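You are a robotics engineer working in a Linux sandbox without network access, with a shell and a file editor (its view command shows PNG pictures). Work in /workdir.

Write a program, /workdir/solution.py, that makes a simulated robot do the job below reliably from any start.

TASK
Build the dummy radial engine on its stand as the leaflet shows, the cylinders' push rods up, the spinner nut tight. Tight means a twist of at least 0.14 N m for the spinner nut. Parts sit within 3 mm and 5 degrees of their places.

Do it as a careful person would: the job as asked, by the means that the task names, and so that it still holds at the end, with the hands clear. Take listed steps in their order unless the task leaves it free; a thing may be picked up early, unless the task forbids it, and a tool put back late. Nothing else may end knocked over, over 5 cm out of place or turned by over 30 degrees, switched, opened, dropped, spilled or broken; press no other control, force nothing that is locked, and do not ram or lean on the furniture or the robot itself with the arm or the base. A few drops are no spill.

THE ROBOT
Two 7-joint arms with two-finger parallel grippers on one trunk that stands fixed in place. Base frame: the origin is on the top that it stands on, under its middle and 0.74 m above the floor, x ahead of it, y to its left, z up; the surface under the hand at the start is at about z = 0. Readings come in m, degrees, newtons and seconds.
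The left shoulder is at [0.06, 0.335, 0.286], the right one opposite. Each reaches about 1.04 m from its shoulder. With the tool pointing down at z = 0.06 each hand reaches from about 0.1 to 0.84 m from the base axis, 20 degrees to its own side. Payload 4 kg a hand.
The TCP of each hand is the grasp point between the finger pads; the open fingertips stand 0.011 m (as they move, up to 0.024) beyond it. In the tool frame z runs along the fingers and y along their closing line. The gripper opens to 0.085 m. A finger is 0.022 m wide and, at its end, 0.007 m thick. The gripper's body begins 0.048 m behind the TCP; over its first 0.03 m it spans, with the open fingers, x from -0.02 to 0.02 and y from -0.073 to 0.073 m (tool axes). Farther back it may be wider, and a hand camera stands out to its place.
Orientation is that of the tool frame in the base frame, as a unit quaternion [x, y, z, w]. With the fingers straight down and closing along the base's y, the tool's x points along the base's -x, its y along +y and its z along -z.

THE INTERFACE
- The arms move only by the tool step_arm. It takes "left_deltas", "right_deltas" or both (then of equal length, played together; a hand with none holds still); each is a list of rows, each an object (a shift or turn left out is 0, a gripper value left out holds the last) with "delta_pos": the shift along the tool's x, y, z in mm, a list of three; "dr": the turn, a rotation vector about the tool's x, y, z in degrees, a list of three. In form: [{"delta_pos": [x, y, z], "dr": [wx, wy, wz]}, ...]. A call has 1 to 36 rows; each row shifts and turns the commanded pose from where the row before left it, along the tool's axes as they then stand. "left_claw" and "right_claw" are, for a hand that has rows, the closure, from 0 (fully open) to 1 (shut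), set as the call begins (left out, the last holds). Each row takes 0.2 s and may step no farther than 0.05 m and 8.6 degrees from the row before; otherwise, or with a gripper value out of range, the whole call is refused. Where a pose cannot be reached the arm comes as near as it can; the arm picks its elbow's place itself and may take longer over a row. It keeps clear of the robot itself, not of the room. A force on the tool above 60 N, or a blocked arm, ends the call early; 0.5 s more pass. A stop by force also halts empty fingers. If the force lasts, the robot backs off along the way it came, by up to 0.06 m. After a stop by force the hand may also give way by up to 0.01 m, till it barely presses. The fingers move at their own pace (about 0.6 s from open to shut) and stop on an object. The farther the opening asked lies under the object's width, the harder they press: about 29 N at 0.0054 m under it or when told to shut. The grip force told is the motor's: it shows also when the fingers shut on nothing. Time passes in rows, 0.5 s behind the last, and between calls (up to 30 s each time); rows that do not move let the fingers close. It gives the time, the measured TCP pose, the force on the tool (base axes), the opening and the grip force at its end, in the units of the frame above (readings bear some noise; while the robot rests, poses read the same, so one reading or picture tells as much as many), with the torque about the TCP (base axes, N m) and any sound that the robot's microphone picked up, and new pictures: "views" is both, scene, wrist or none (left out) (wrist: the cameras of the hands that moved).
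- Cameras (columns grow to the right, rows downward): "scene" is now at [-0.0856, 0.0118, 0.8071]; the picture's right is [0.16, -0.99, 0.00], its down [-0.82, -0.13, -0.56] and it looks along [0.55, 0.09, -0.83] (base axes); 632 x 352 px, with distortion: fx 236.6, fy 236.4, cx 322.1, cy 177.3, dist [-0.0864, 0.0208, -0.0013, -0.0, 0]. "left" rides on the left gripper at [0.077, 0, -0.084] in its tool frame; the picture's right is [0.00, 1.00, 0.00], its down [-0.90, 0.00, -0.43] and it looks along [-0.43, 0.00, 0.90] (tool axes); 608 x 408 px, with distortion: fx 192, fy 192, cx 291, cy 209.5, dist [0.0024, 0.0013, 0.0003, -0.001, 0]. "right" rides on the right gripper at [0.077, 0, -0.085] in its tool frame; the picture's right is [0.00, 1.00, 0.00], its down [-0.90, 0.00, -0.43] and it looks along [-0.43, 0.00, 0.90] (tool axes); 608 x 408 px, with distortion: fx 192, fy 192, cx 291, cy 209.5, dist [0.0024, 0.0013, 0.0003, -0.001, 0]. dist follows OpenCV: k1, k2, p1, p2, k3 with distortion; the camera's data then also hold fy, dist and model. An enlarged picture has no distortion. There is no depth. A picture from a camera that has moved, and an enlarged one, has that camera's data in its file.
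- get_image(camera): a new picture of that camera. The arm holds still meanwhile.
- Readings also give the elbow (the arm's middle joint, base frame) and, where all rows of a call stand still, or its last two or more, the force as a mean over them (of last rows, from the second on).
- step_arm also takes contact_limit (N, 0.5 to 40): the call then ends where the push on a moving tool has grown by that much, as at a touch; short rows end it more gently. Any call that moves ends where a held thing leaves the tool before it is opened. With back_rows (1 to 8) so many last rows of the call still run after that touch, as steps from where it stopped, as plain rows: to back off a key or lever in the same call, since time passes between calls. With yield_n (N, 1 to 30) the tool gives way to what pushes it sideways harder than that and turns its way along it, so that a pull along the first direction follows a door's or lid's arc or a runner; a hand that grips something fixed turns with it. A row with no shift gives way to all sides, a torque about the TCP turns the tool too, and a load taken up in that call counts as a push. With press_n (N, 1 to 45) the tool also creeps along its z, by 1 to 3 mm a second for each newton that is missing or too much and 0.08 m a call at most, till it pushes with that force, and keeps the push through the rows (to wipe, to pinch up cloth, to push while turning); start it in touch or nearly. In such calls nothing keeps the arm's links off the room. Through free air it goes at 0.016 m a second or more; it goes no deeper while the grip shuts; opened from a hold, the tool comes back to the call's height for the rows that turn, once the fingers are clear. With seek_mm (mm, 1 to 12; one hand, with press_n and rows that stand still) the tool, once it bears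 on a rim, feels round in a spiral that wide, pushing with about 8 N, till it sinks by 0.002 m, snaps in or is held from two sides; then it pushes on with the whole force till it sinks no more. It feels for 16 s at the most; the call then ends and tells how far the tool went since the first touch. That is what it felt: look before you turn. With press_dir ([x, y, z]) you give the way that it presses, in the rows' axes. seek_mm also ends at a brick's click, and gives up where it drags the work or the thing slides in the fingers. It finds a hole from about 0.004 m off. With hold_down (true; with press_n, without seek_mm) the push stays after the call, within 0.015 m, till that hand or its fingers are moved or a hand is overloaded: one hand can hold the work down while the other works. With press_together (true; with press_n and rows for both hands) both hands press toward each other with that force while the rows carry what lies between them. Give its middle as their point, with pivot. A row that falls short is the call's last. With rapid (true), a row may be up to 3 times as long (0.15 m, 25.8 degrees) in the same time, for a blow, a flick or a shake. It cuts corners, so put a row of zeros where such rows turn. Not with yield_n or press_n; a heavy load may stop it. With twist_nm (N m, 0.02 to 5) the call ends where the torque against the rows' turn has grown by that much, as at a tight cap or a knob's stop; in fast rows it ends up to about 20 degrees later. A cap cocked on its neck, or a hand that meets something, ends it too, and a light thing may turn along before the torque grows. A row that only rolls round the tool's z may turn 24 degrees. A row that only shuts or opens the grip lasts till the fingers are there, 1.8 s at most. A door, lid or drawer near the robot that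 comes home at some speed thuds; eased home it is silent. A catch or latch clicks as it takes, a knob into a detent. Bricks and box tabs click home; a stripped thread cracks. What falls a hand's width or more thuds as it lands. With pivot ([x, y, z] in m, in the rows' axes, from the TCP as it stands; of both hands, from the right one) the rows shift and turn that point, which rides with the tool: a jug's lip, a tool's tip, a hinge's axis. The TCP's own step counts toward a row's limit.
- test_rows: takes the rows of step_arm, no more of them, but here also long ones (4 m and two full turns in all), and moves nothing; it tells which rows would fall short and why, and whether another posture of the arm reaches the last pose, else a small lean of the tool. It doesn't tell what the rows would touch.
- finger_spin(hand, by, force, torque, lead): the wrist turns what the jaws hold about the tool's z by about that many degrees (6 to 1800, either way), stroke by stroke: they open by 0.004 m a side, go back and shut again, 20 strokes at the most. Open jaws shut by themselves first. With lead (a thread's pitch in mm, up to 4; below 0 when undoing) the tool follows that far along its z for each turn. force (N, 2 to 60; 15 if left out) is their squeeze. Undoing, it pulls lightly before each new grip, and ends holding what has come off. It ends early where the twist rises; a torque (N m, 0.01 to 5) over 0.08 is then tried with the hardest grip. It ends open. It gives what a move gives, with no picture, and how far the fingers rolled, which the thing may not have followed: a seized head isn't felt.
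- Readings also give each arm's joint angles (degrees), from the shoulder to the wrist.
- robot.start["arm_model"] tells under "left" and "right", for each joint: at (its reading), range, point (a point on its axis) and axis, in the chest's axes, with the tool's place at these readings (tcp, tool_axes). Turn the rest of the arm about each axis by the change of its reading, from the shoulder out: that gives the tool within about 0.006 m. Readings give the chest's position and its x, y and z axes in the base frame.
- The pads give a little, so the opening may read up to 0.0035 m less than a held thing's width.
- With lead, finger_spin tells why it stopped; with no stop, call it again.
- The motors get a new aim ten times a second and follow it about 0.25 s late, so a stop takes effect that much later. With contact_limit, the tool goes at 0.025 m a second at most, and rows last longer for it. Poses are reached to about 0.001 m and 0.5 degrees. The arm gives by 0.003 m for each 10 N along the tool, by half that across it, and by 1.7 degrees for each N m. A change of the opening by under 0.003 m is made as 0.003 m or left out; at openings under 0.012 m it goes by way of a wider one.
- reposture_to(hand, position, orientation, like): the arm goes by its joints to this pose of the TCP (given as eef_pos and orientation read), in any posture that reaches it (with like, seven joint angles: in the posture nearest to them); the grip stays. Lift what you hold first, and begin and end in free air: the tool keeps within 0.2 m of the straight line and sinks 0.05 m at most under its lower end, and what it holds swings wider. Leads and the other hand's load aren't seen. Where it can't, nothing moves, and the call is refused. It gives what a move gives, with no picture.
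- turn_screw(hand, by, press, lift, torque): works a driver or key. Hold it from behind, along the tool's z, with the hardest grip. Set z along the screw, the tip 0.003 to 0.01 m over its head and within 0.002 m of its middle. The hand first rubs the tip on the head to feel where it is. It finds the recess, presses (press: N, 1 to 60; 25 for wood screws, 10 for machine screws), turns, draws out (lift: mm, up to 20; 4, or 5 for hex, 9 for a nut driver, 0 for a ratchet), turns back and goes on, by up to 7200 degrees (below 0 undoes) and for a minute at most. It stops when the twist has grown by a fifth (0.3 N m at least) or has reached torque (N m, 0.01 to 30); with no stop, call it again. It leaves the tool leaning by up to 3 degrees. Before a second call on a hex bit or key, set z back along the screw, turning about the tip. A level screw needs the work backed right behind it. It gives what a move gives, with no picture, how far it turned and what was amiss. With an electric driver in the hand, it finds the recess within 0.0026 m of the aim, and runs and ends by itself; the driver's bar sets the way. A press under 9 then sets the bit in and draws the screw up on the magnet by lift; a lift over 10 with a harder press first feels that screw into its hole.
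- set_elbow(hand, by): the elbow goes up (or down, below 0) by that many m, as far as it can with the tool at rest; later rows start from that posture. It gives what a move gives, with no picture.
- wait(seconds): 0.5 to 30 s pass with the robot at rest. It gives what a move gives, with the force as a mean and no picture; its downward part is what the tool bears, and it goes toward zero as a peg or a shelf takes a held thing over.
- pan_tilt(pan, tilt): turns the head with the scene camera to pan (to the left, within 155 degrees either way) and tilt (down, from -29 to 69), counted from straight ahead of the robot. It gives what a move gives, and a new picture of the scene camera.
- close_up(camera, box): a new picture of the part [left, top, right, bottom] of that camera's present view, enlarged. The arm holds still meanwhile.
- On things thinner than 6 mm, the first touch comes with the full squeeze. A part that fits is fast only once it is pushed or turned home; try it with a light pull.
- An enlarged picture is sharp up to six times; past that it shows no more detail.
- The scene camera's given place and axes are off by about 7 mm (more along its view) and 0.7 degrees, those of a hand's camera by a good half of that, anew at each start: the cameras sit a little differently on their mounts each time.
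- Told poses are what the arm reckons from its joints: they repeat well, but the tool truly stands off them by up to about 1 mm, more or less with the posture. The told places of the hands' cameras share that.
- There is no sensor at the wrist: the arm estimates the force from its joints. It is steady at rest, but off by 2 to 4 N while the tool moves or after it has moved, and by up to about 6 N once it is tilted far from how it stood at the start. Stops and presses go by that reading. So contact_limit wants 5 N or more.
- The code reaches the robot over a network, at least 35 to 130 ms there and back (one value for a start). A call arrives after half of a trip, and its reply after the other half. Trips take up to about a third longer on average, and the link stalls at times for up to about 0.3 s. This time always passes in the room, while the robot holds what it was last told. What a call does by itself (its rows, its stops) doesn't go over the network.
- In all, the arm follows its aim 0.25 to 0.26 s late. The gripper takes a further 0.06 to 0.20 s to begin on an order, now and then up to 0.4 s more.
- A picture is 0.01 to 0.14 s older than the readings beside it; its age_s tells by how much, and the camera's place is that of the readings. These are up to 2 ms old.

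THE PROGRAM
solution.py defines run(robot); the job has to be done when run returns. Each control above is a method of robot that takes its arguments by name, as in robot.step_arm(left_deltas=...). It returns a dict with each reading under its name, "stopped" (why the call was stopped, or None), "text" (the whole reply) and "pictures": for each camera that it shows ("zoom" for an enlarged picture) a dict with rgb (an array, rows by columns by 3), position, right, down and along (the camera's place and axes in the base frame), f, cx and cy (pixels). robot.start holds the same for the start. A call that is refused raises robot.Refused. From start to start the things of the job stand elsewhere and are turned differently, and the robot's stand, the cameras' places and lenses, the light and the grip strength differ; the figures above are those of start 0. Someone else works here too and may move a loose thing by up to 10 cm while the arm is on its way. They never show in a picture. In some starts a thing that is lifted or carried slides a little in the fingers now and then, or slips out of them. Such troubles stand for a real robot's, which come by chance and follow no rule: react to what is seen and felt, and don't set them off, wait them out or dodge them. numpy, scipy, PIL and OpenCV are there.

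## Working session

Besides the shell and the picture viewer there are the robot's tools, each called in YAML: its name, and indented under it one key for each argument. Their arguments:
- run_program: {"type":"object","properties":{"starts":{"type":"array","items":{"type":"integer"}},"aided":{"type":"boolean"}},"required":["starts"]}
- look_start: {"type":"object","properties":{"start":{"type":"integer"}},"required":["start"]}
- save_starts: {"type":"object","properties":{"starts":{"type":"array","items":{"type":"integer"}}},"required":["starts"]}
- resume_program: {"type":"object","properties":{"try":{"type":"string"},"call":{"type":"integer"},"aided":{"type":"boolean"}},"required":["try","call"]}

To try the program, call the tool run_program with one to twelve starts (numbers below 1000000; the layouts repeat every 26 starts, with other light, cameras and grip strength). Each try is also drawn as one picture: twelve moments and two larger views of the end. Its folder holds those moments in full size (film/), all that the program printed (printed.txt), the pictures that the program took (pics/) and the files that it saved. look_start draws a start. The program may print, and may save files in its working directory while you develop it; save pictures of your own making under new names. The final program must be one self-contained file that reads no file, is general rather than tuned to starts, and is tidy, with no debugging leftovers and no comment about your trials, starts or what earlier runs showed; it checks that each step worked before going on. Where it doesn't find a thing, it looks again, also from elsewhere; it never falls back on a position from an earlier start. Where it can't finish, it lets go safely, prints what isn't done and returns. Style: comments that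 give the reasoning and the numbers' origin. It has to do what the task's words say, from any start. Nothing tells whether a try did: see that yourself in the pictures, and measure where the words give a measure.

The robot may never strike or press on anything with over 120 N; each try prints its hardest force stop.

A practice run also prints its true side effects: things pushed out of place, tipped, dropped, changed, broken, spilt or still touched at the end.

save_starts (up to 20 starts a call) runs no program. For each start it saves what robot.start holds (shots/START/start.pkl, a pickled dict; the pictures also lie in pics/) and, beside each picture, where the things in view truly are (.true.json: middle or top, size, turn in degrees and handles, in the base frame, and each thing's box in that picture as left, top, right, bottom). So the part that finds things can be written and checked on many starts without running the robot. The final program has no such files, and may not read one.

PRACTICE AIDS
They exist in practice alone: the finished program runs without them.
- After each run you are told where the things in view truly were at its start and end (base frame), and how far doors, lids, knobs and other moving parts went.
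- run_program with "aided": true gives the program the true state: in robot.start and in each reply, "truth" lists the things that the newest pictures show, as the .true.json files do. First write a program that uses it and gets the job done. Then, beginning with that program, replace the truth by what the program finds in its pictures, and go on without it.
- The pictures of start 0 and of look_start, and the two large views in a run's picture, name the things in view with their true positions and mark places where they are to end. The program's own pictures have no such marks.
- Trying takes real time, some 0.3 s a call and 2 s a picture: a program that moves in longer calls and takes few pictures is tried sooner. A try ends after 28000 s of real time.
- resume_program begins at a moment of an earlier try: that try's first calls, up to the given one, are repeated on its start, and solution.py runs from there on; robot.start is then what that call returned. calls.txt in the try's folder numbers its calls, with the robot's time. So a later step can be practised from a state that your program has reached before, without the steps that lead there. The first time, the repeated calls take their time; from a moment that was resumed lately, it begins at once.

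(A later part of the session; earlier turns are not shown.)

View /workdir/tmp/m.png

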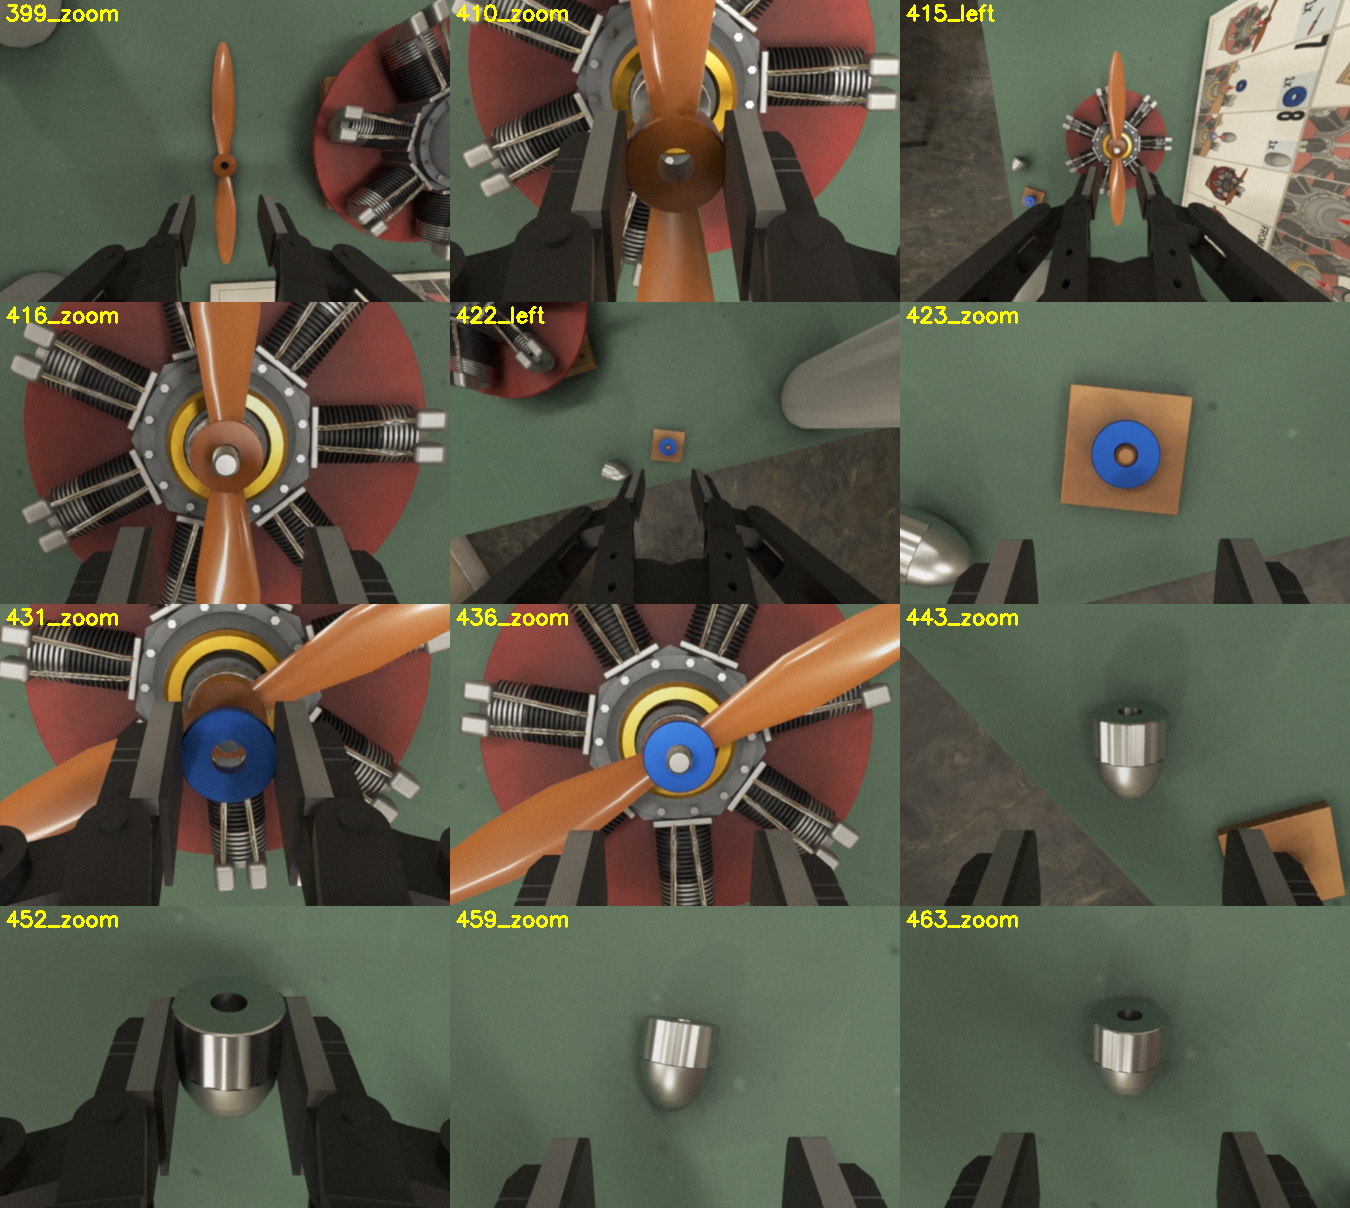

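```bash
cd /workdir; sed -n 1,30p solution.py; grep -n "^NUT" -A8 solution.py; ls runs/059_start449/pics | grep png | sort -n | head -30 | tr '\n' ' '
```

```text
"""Build the dummy radial engine on its stand.

The leaflet's order: seven cylinders into the crankcase's slots (push rods up), then the cover,
the ignition ring, the drive hub, the propeller, the washer and the spinner nut.

The head camera finds the stand, the table, the leaflet and the wall behind it. A hand camera is
calibrated on the stand, and every part is found, measured in the fingers and checked in its place
by fitting a model of its edges to close-ups. Long moves are planned in joint space, since the
robot keeps clear of itself but not of the room.

Lengths are in m and poses are 4 x 4 matrices in the base frame, unless a comment says otherwise.
"""
from contextlib import contextmanager, suppress
from functools import cache, cached_property, partial
from itertools import chain, islice, product

import cv2
import numpy as np
from numpy.linalg import inv, norm
from scipy.optimize import least_squares
from scipy.spatial import ConvexHull, KDTree
from scipy.spatial.transform import Rotation

MM = 1e-3
DEG = np.pi / 180
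UP = np.array([0.0, 0.0, 1.0])


class Setback(Exception):
    """A step did not work; it may be tried again."""
346:NUT = Kind('spinner nut', nut_shape(), 'grey', 3, 82.5, [ON_ITS_SIDE, about('y', 99), UPRIGHT], all_round(14, 26),
347-           aslant(nut_shape()), usual=3)
348-STEPS = [CYLINDER] * 7 + [COVER, RING, HUB, PROPELLER, WASHER, NUT]
349-PUSH_RODS = Shape(CYLINDER.shape.solids[-3::2])
350-
351-STAND = stand_shape()
352-PLATE_HEIGHT, PLATE_RADIUS = 43 * MM, 92 * MM
353-WALL_TOP, SHAFT_TOP = 24.5 * MM, 96 * MM
354-
--
1415:NUT_START = 150             # degrees that the nut is turned under a light push, so that its thread catches
1416-
1417-
1418-class Plan:
1419-    """Which arm takes which thing, how, and whether only to fetch it to a better place.
1420-
1421-    grasp: None if the thing is dragged under the shut fingertips; opening: that of the fingers
1422-    before they close; way: the tool's poses for picking it up or dragging it; goal: the part's
1423-    pose at the end and the tool's way there and back.
--
1634:NUT_PITCH = 1.25            # mm, an M8 thread
1635-
1636-
1637-class Job:
1638-    def __init__(self, cell):
1639-        self.cell, self.room, self.bench = cell, cell.room, Bench(cell)
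1640-        self.planner = Planner(self.bench)
1641-        self.builder = self.planner.builder
1642-        self.calibrated = []
000_left.png 000_right.png 000_scene.png 001_scene.png 002_scene.png 007_zoom.png 011_zoom.png 014_zoom.png 017_zoom.png 019_zoom.png 022_zoom.png 024_left.png 027_left.png 028_zoom.png 029_zoom.png 031_zoom.png 032_zoom.png 034_zoom.png 035_zoom.png 039_left.png 040_zoom.png 043_scene.png 044_zoom.png 045_scene.png 046_zoom.png 049_left.png 050_zoom.png 052_left.png 053_zoom.png 057_left.png 
```

```bash
cd /workdir && cat > tmp/rods7.py <<'E'
import sys, glob, cv2, numpy as np
run=sys.argv[1]
ims=[]
for r in sorted(glob.glob(f'runs/{run}_start*')):
    fs=sorted(glob.glob(r+'/pics/*zoom*.png'),key=lambda p:int(p.split('/')[-1].split('_')[0]))
    best=None
    for f in fs[len(fs)//2:]:
        im=cv2.imread(f); h=cv2.cvtColor(im,cv2.COLOR_BGR2HSV).astype(int)
        H,S,V=h[...,0],h[...,1],h[...,2]
        red=(((H<6)|(H>170))&(S>80)).mean(); gold=((H>17)&(H<30)&(S>140)&(V>90)).mean(); orange=((H>7)&(H<17)&(S>130)&(V>110)).mean()
        if gold>.004 and orange<.01 and red>.12 and (best is None or red>best[0]): best=(red,f)
    im=cv2.resize(cv2.imread(best[1]),(500,336),interpolation=cv2.INTER_AREA); cv2.putText(im,r[-3:],(5,20),0,.7,(0,255,255),2); ims.append(im)
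while len(ims)%3: ims.append(0*ims[0])
cv2.imwrite(f'tmp/r{run}.png',np.vstack([np.hstack(ims[i:i+3]) for i in range(0,len(ims),3)]))
E
python tmp/rods7.py 058; python tmp/rods7.py 059
```

```text
(no output)
```

View /workdir/tmp/r058.png

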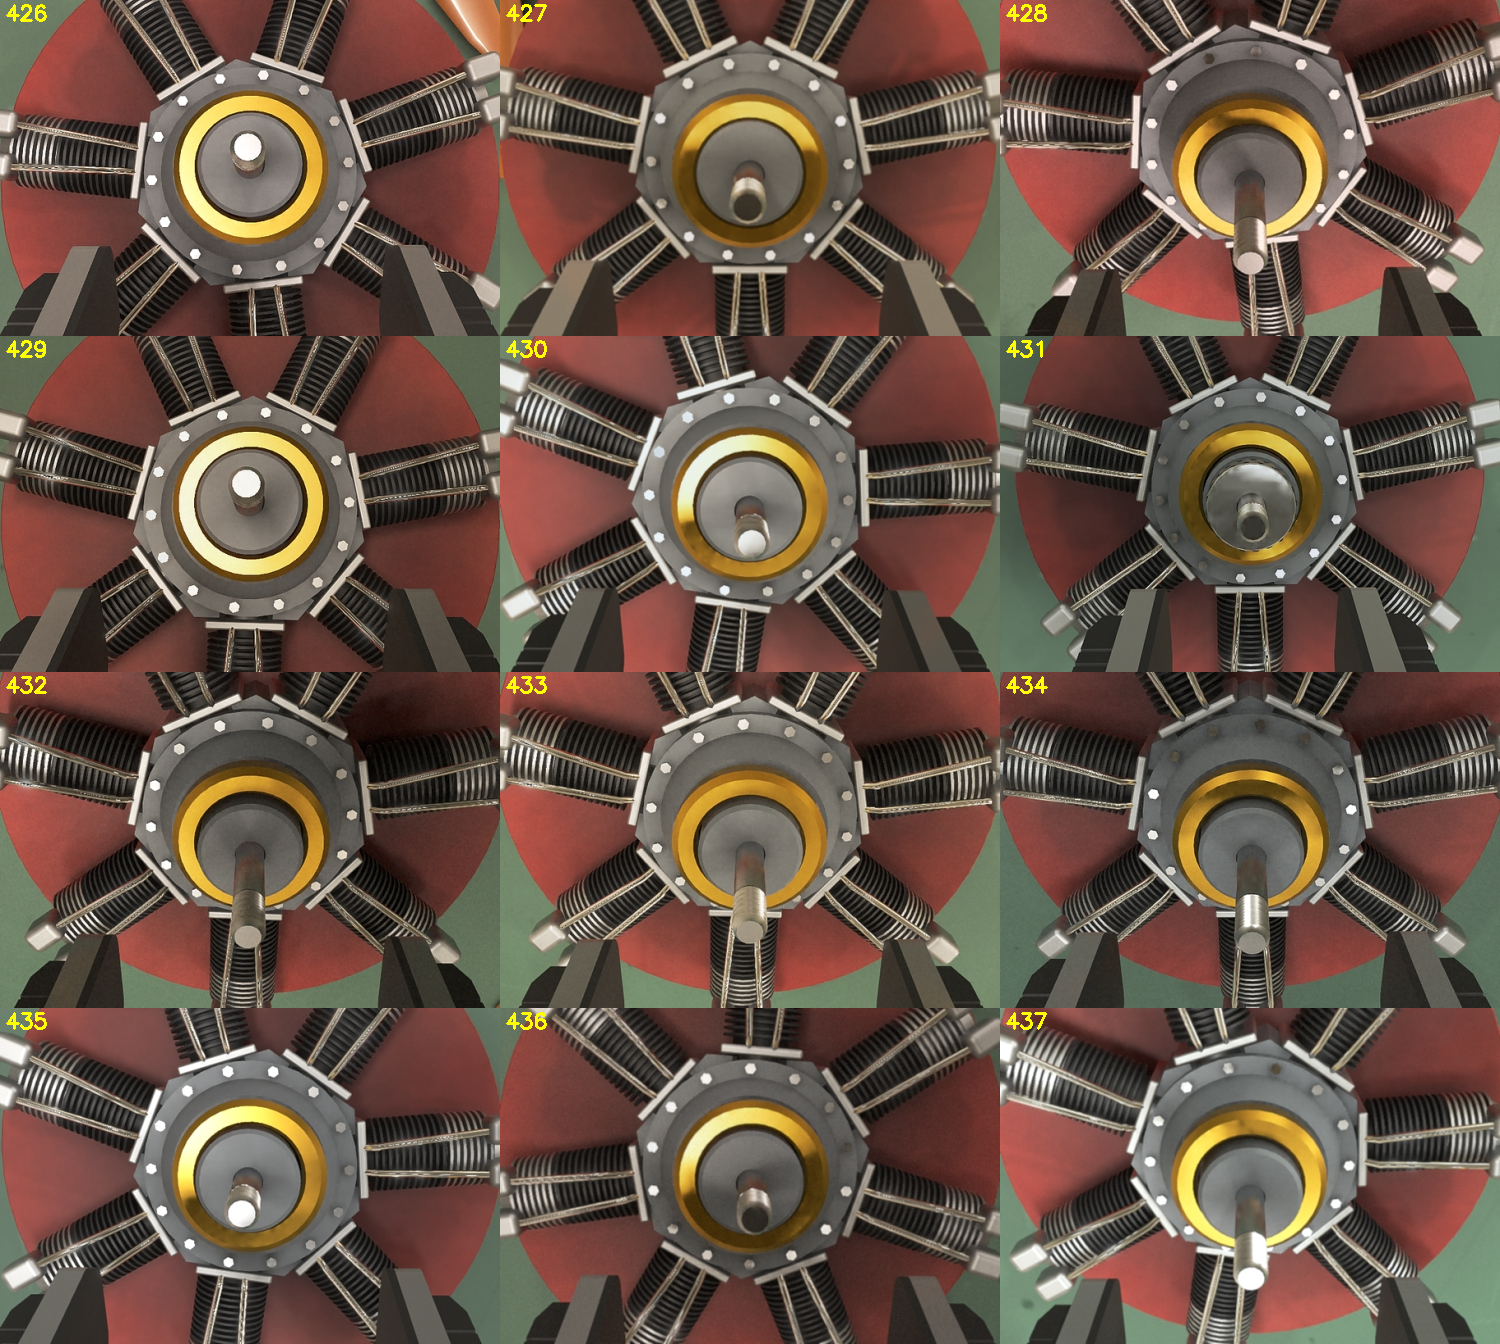

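View /workdir/tmp/r059.png

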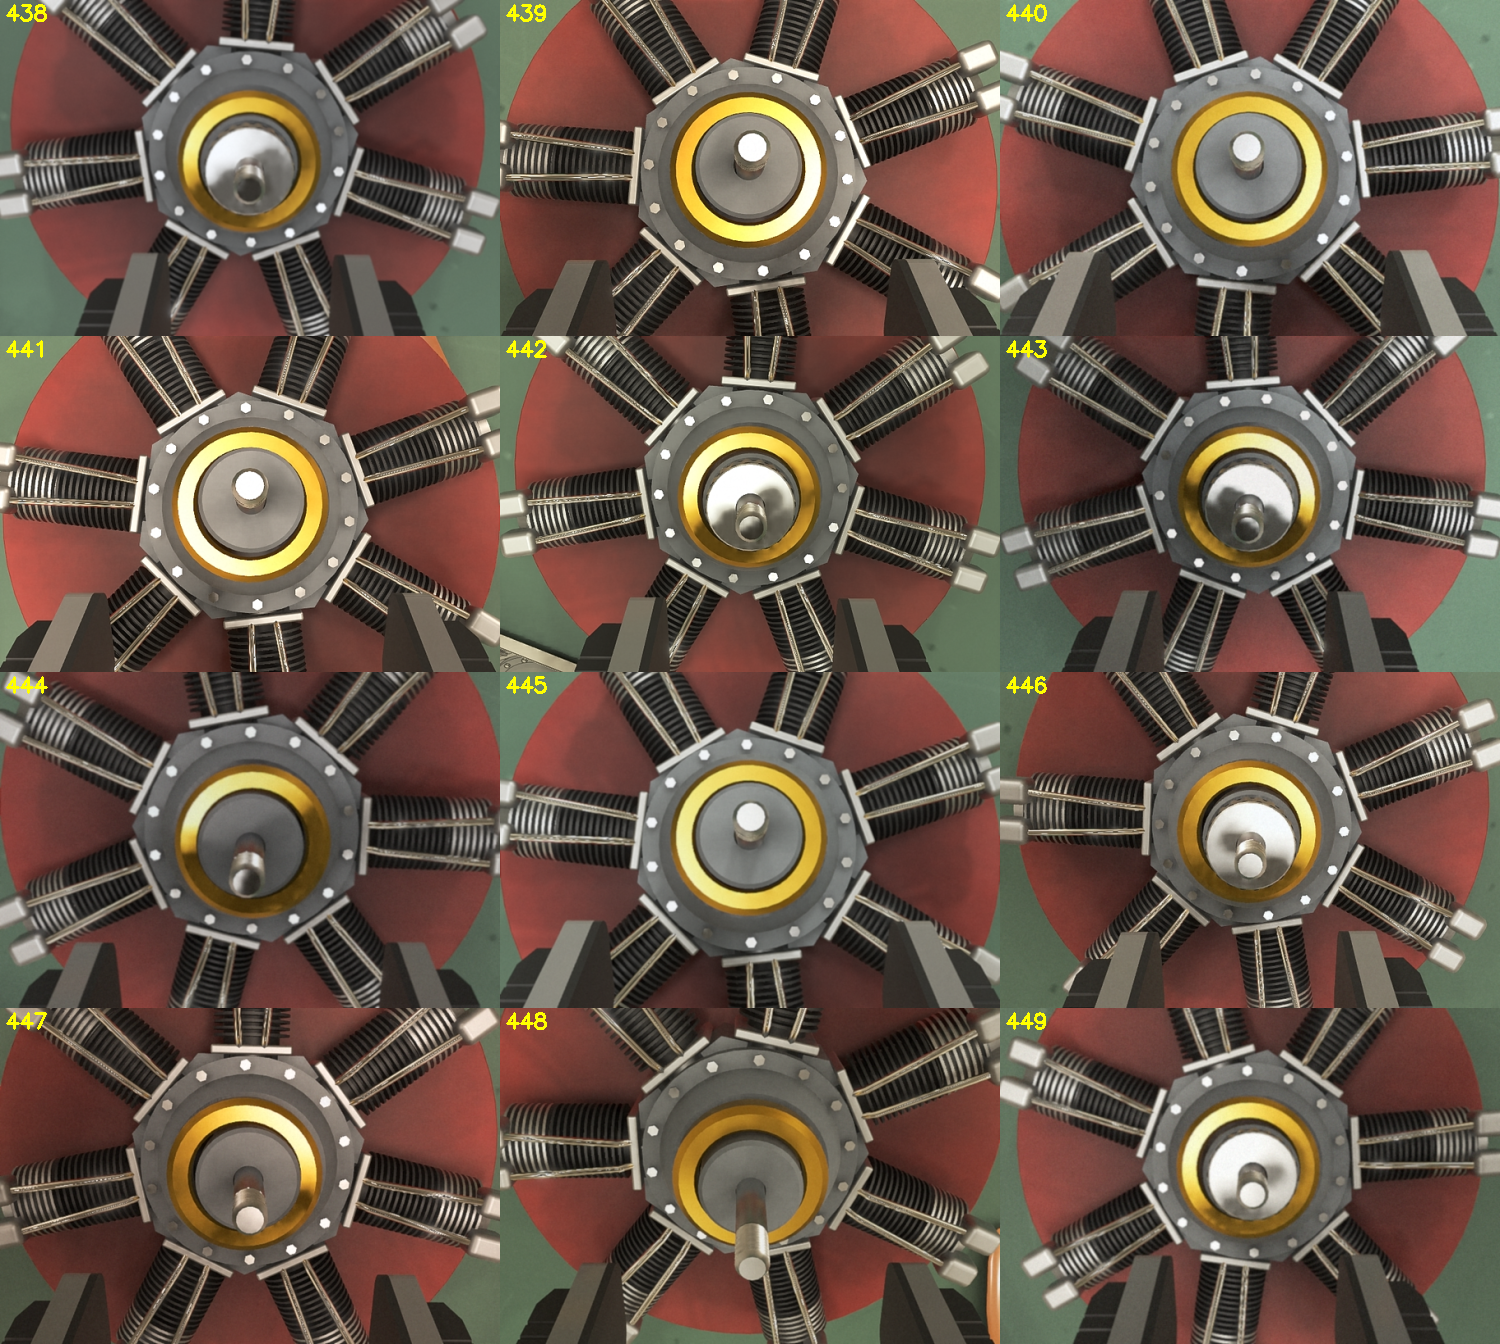

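run_program:
  starts: [450,451]

```text
start 450: the program ran to its end; ended at 953 s after 393 calls; force stops 0; side effects: none; picture: runs/060_start450/film.png
truly, at the start (base frame, m): finned cylinder middle [0.712, 0.342, 0.015], turned 36.0 degrees; finned cylinder middle [0.543, 0.25, 0.015], turned 19.0 degrees; finned cylinder middle [0.741, 0.199, 0.015], turned -169.0 degrees; finned cylinder middle [0.636, 0.245, 0.015], turned -155.0 degrees; finned cylinder middle [0.509, 0.08, 0.015], turned -169.0 degrees; finned cylinder middle [0.636, 0.136, 0.015], turned -87.0 degrees; finned cylinder middle [0.539, 0.148, 0.015], turned 96.0 degrees; crankcase cover middle [0.147, 0.159, 0.015], turned 11.0 degrees; ignition ring middle [-0.038, 0.285, 0.005], turned -165.0 degrees; drive hub middle [0.247, 0.036, 0.006], turned -34.0 degrees; wooden propeller middle [0.371, 0.311, 0.006], turned -5.0 degrees; propeller washer middle [0.171, 0.337, 0.016], turned -164.0 degrees; spinner nut middle [0.286, 0.13, 0.013], turned -172.0 degrees; leaflet middle [0.523, -0.114, 0.133], turned 171.0 degrees
truly, at the end (base frame, m): finned cylinder middle [0.457, 0.17, 0.059], turned 13.0 degrees; finned cylinder middle [0.425, 0.21, 0.059], turned 65.0 degrees; finned cylinder middle [0.375, 0.21, 0.059], turned 116.0 degrees; finned cylinder middle [0.354, 0.12, 0.059], turned -141.0 degrees; finned cylinder middle [0.343, 0.17, 0.059], turned 167.0 degrees; finned cylinder middle [0.4, 0.098, 0.059], turned -90.0 degrees; finned cylinder middle [0.446, 0.121, 0.059], turned -38.0 degrees; crankcase cover middle [0.4, 0.157, 0.083], turned 11.0 degrees; ignition ring middle [0.4, 0.158, 0.087], turned -165.0 degrees; drive hub middle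 [0.4, 0.157, 0.104], turned -51.0 degrees; wooden propeller middle [0.4, 0.157, 0.116], turned -1.0 degrees; propeller washer middle [0.4, 0.157, 0.124], turned -155.0 degrees; spinner nut middle [0.4, 0.157, 0.143], turned 178.0 degrees
The engine is built and its nut is tight.

start 451: the program ran to its end; ended at 1152 s after 468 calls; force stops 0; side effects: none; picture: runs/060_start451/film.png
truly, at the start (base frame, m): finned cylinder middle [0.571, 0.159, 0.015], turned -112.0 degrees; finned cylinder middle [0.674, 0.265, 0.015], turned 118.0 degrees; finned cylinder middle [0.681, 0.035, 0.015], turned -159.0 degrees; finned cylinder middle [0.7, 0.177, 0.015], turned -144.0 degrees; finned cylinder middle [0.578, 0.339, 0.015], turned 157.0 degrees; finned cylinder middle [0.501, 0.105, 0.015], turned -114.0 degrees; finned cylinder middle [0.408, 0.173, 0.015], turned -97.0 degrees; crankcase cover middle [0.071, 0.142, 0.015], turned -175.0 degrees; ignition ring middle [-0.049, 0.321, 0.005], turned 49.0 degrees; drive hub middle [0.217, 0.056, 0.006], turned -124.0 degrees; wooden propeller middle [0.236, 0.295, 0.006], turned 159.0 degrees; propeller washer middle [0.075, 0.249, 0.016], turned -180.0 degrees; spinner nut middle [0.152, 0.138, 0.013], turned -9.0 degrees; leaflet middle [0.37, -0.126, 0.133], turned -177.0 degrees
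truly, at the end (base frame, m): finned cylinder middle [0.357, 0.17, 0.059], turned 13.0 degrees; finned cylinder middle [0.275, 0.21, 0.059], turned 115.0 degrees; finned cylinder middle [0.255, 0.121, 0.059], turned -141.0 degrees; finned cylinder middle [0.3, 0.099, 0.059], turned -90.0 degrees; finned cylinder middle [0.243, 0.17, 0.059], turned 167.0 degrees; finned cylinder middle [0.325, 0.21, 0.059], turned 64.0 degrees; finned cylinder middle [0.346, 0.121, 0.059], turned -39.0 degrees; crankcase cover middle [0.3, 0.157, 0.083], turned -178.0 degrees; ignition ring middle [0.3, 0.157, 0.087], turned 78.0 degrees; drive hub middle [0.3, 0.157, 0.104], turned -140.0 degrees; wooden propeller middle [0.3, 0.157, 0.116], turned -179.0 degrees; propeller washer middle [0.3, 0.157, 0.124], turned 166.0 degrees; spinner nut middle [0.3, 0.157, 0.143], turned -74.0 degrees
The engine is built and its nut is tight.
```

```bash
cd /workdir && cmp solution.py tmp/final_058.py && echo same; grep -n -E "open\(|imread|imwrite|pickle|truth|DEV|np\.load|np\.save" solution.py; grep -n "print(" solution.py; python tmp/rods7.py 060
```

```text
same
2057:                print(f'Setback: {setback}.')
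2090:        print(f'Nothing is done: {setback}.')
2095:        print('The engine is built and its nut is tight.')
2098:        print(f'Not finished: {trouble}. Still to be fitted: {left}.')
```

View /workdir/tmp/r060.png

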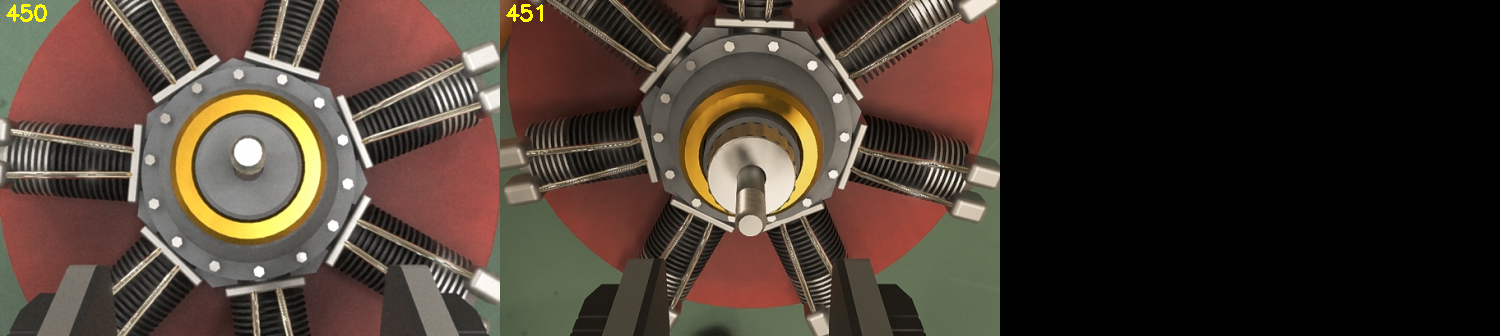

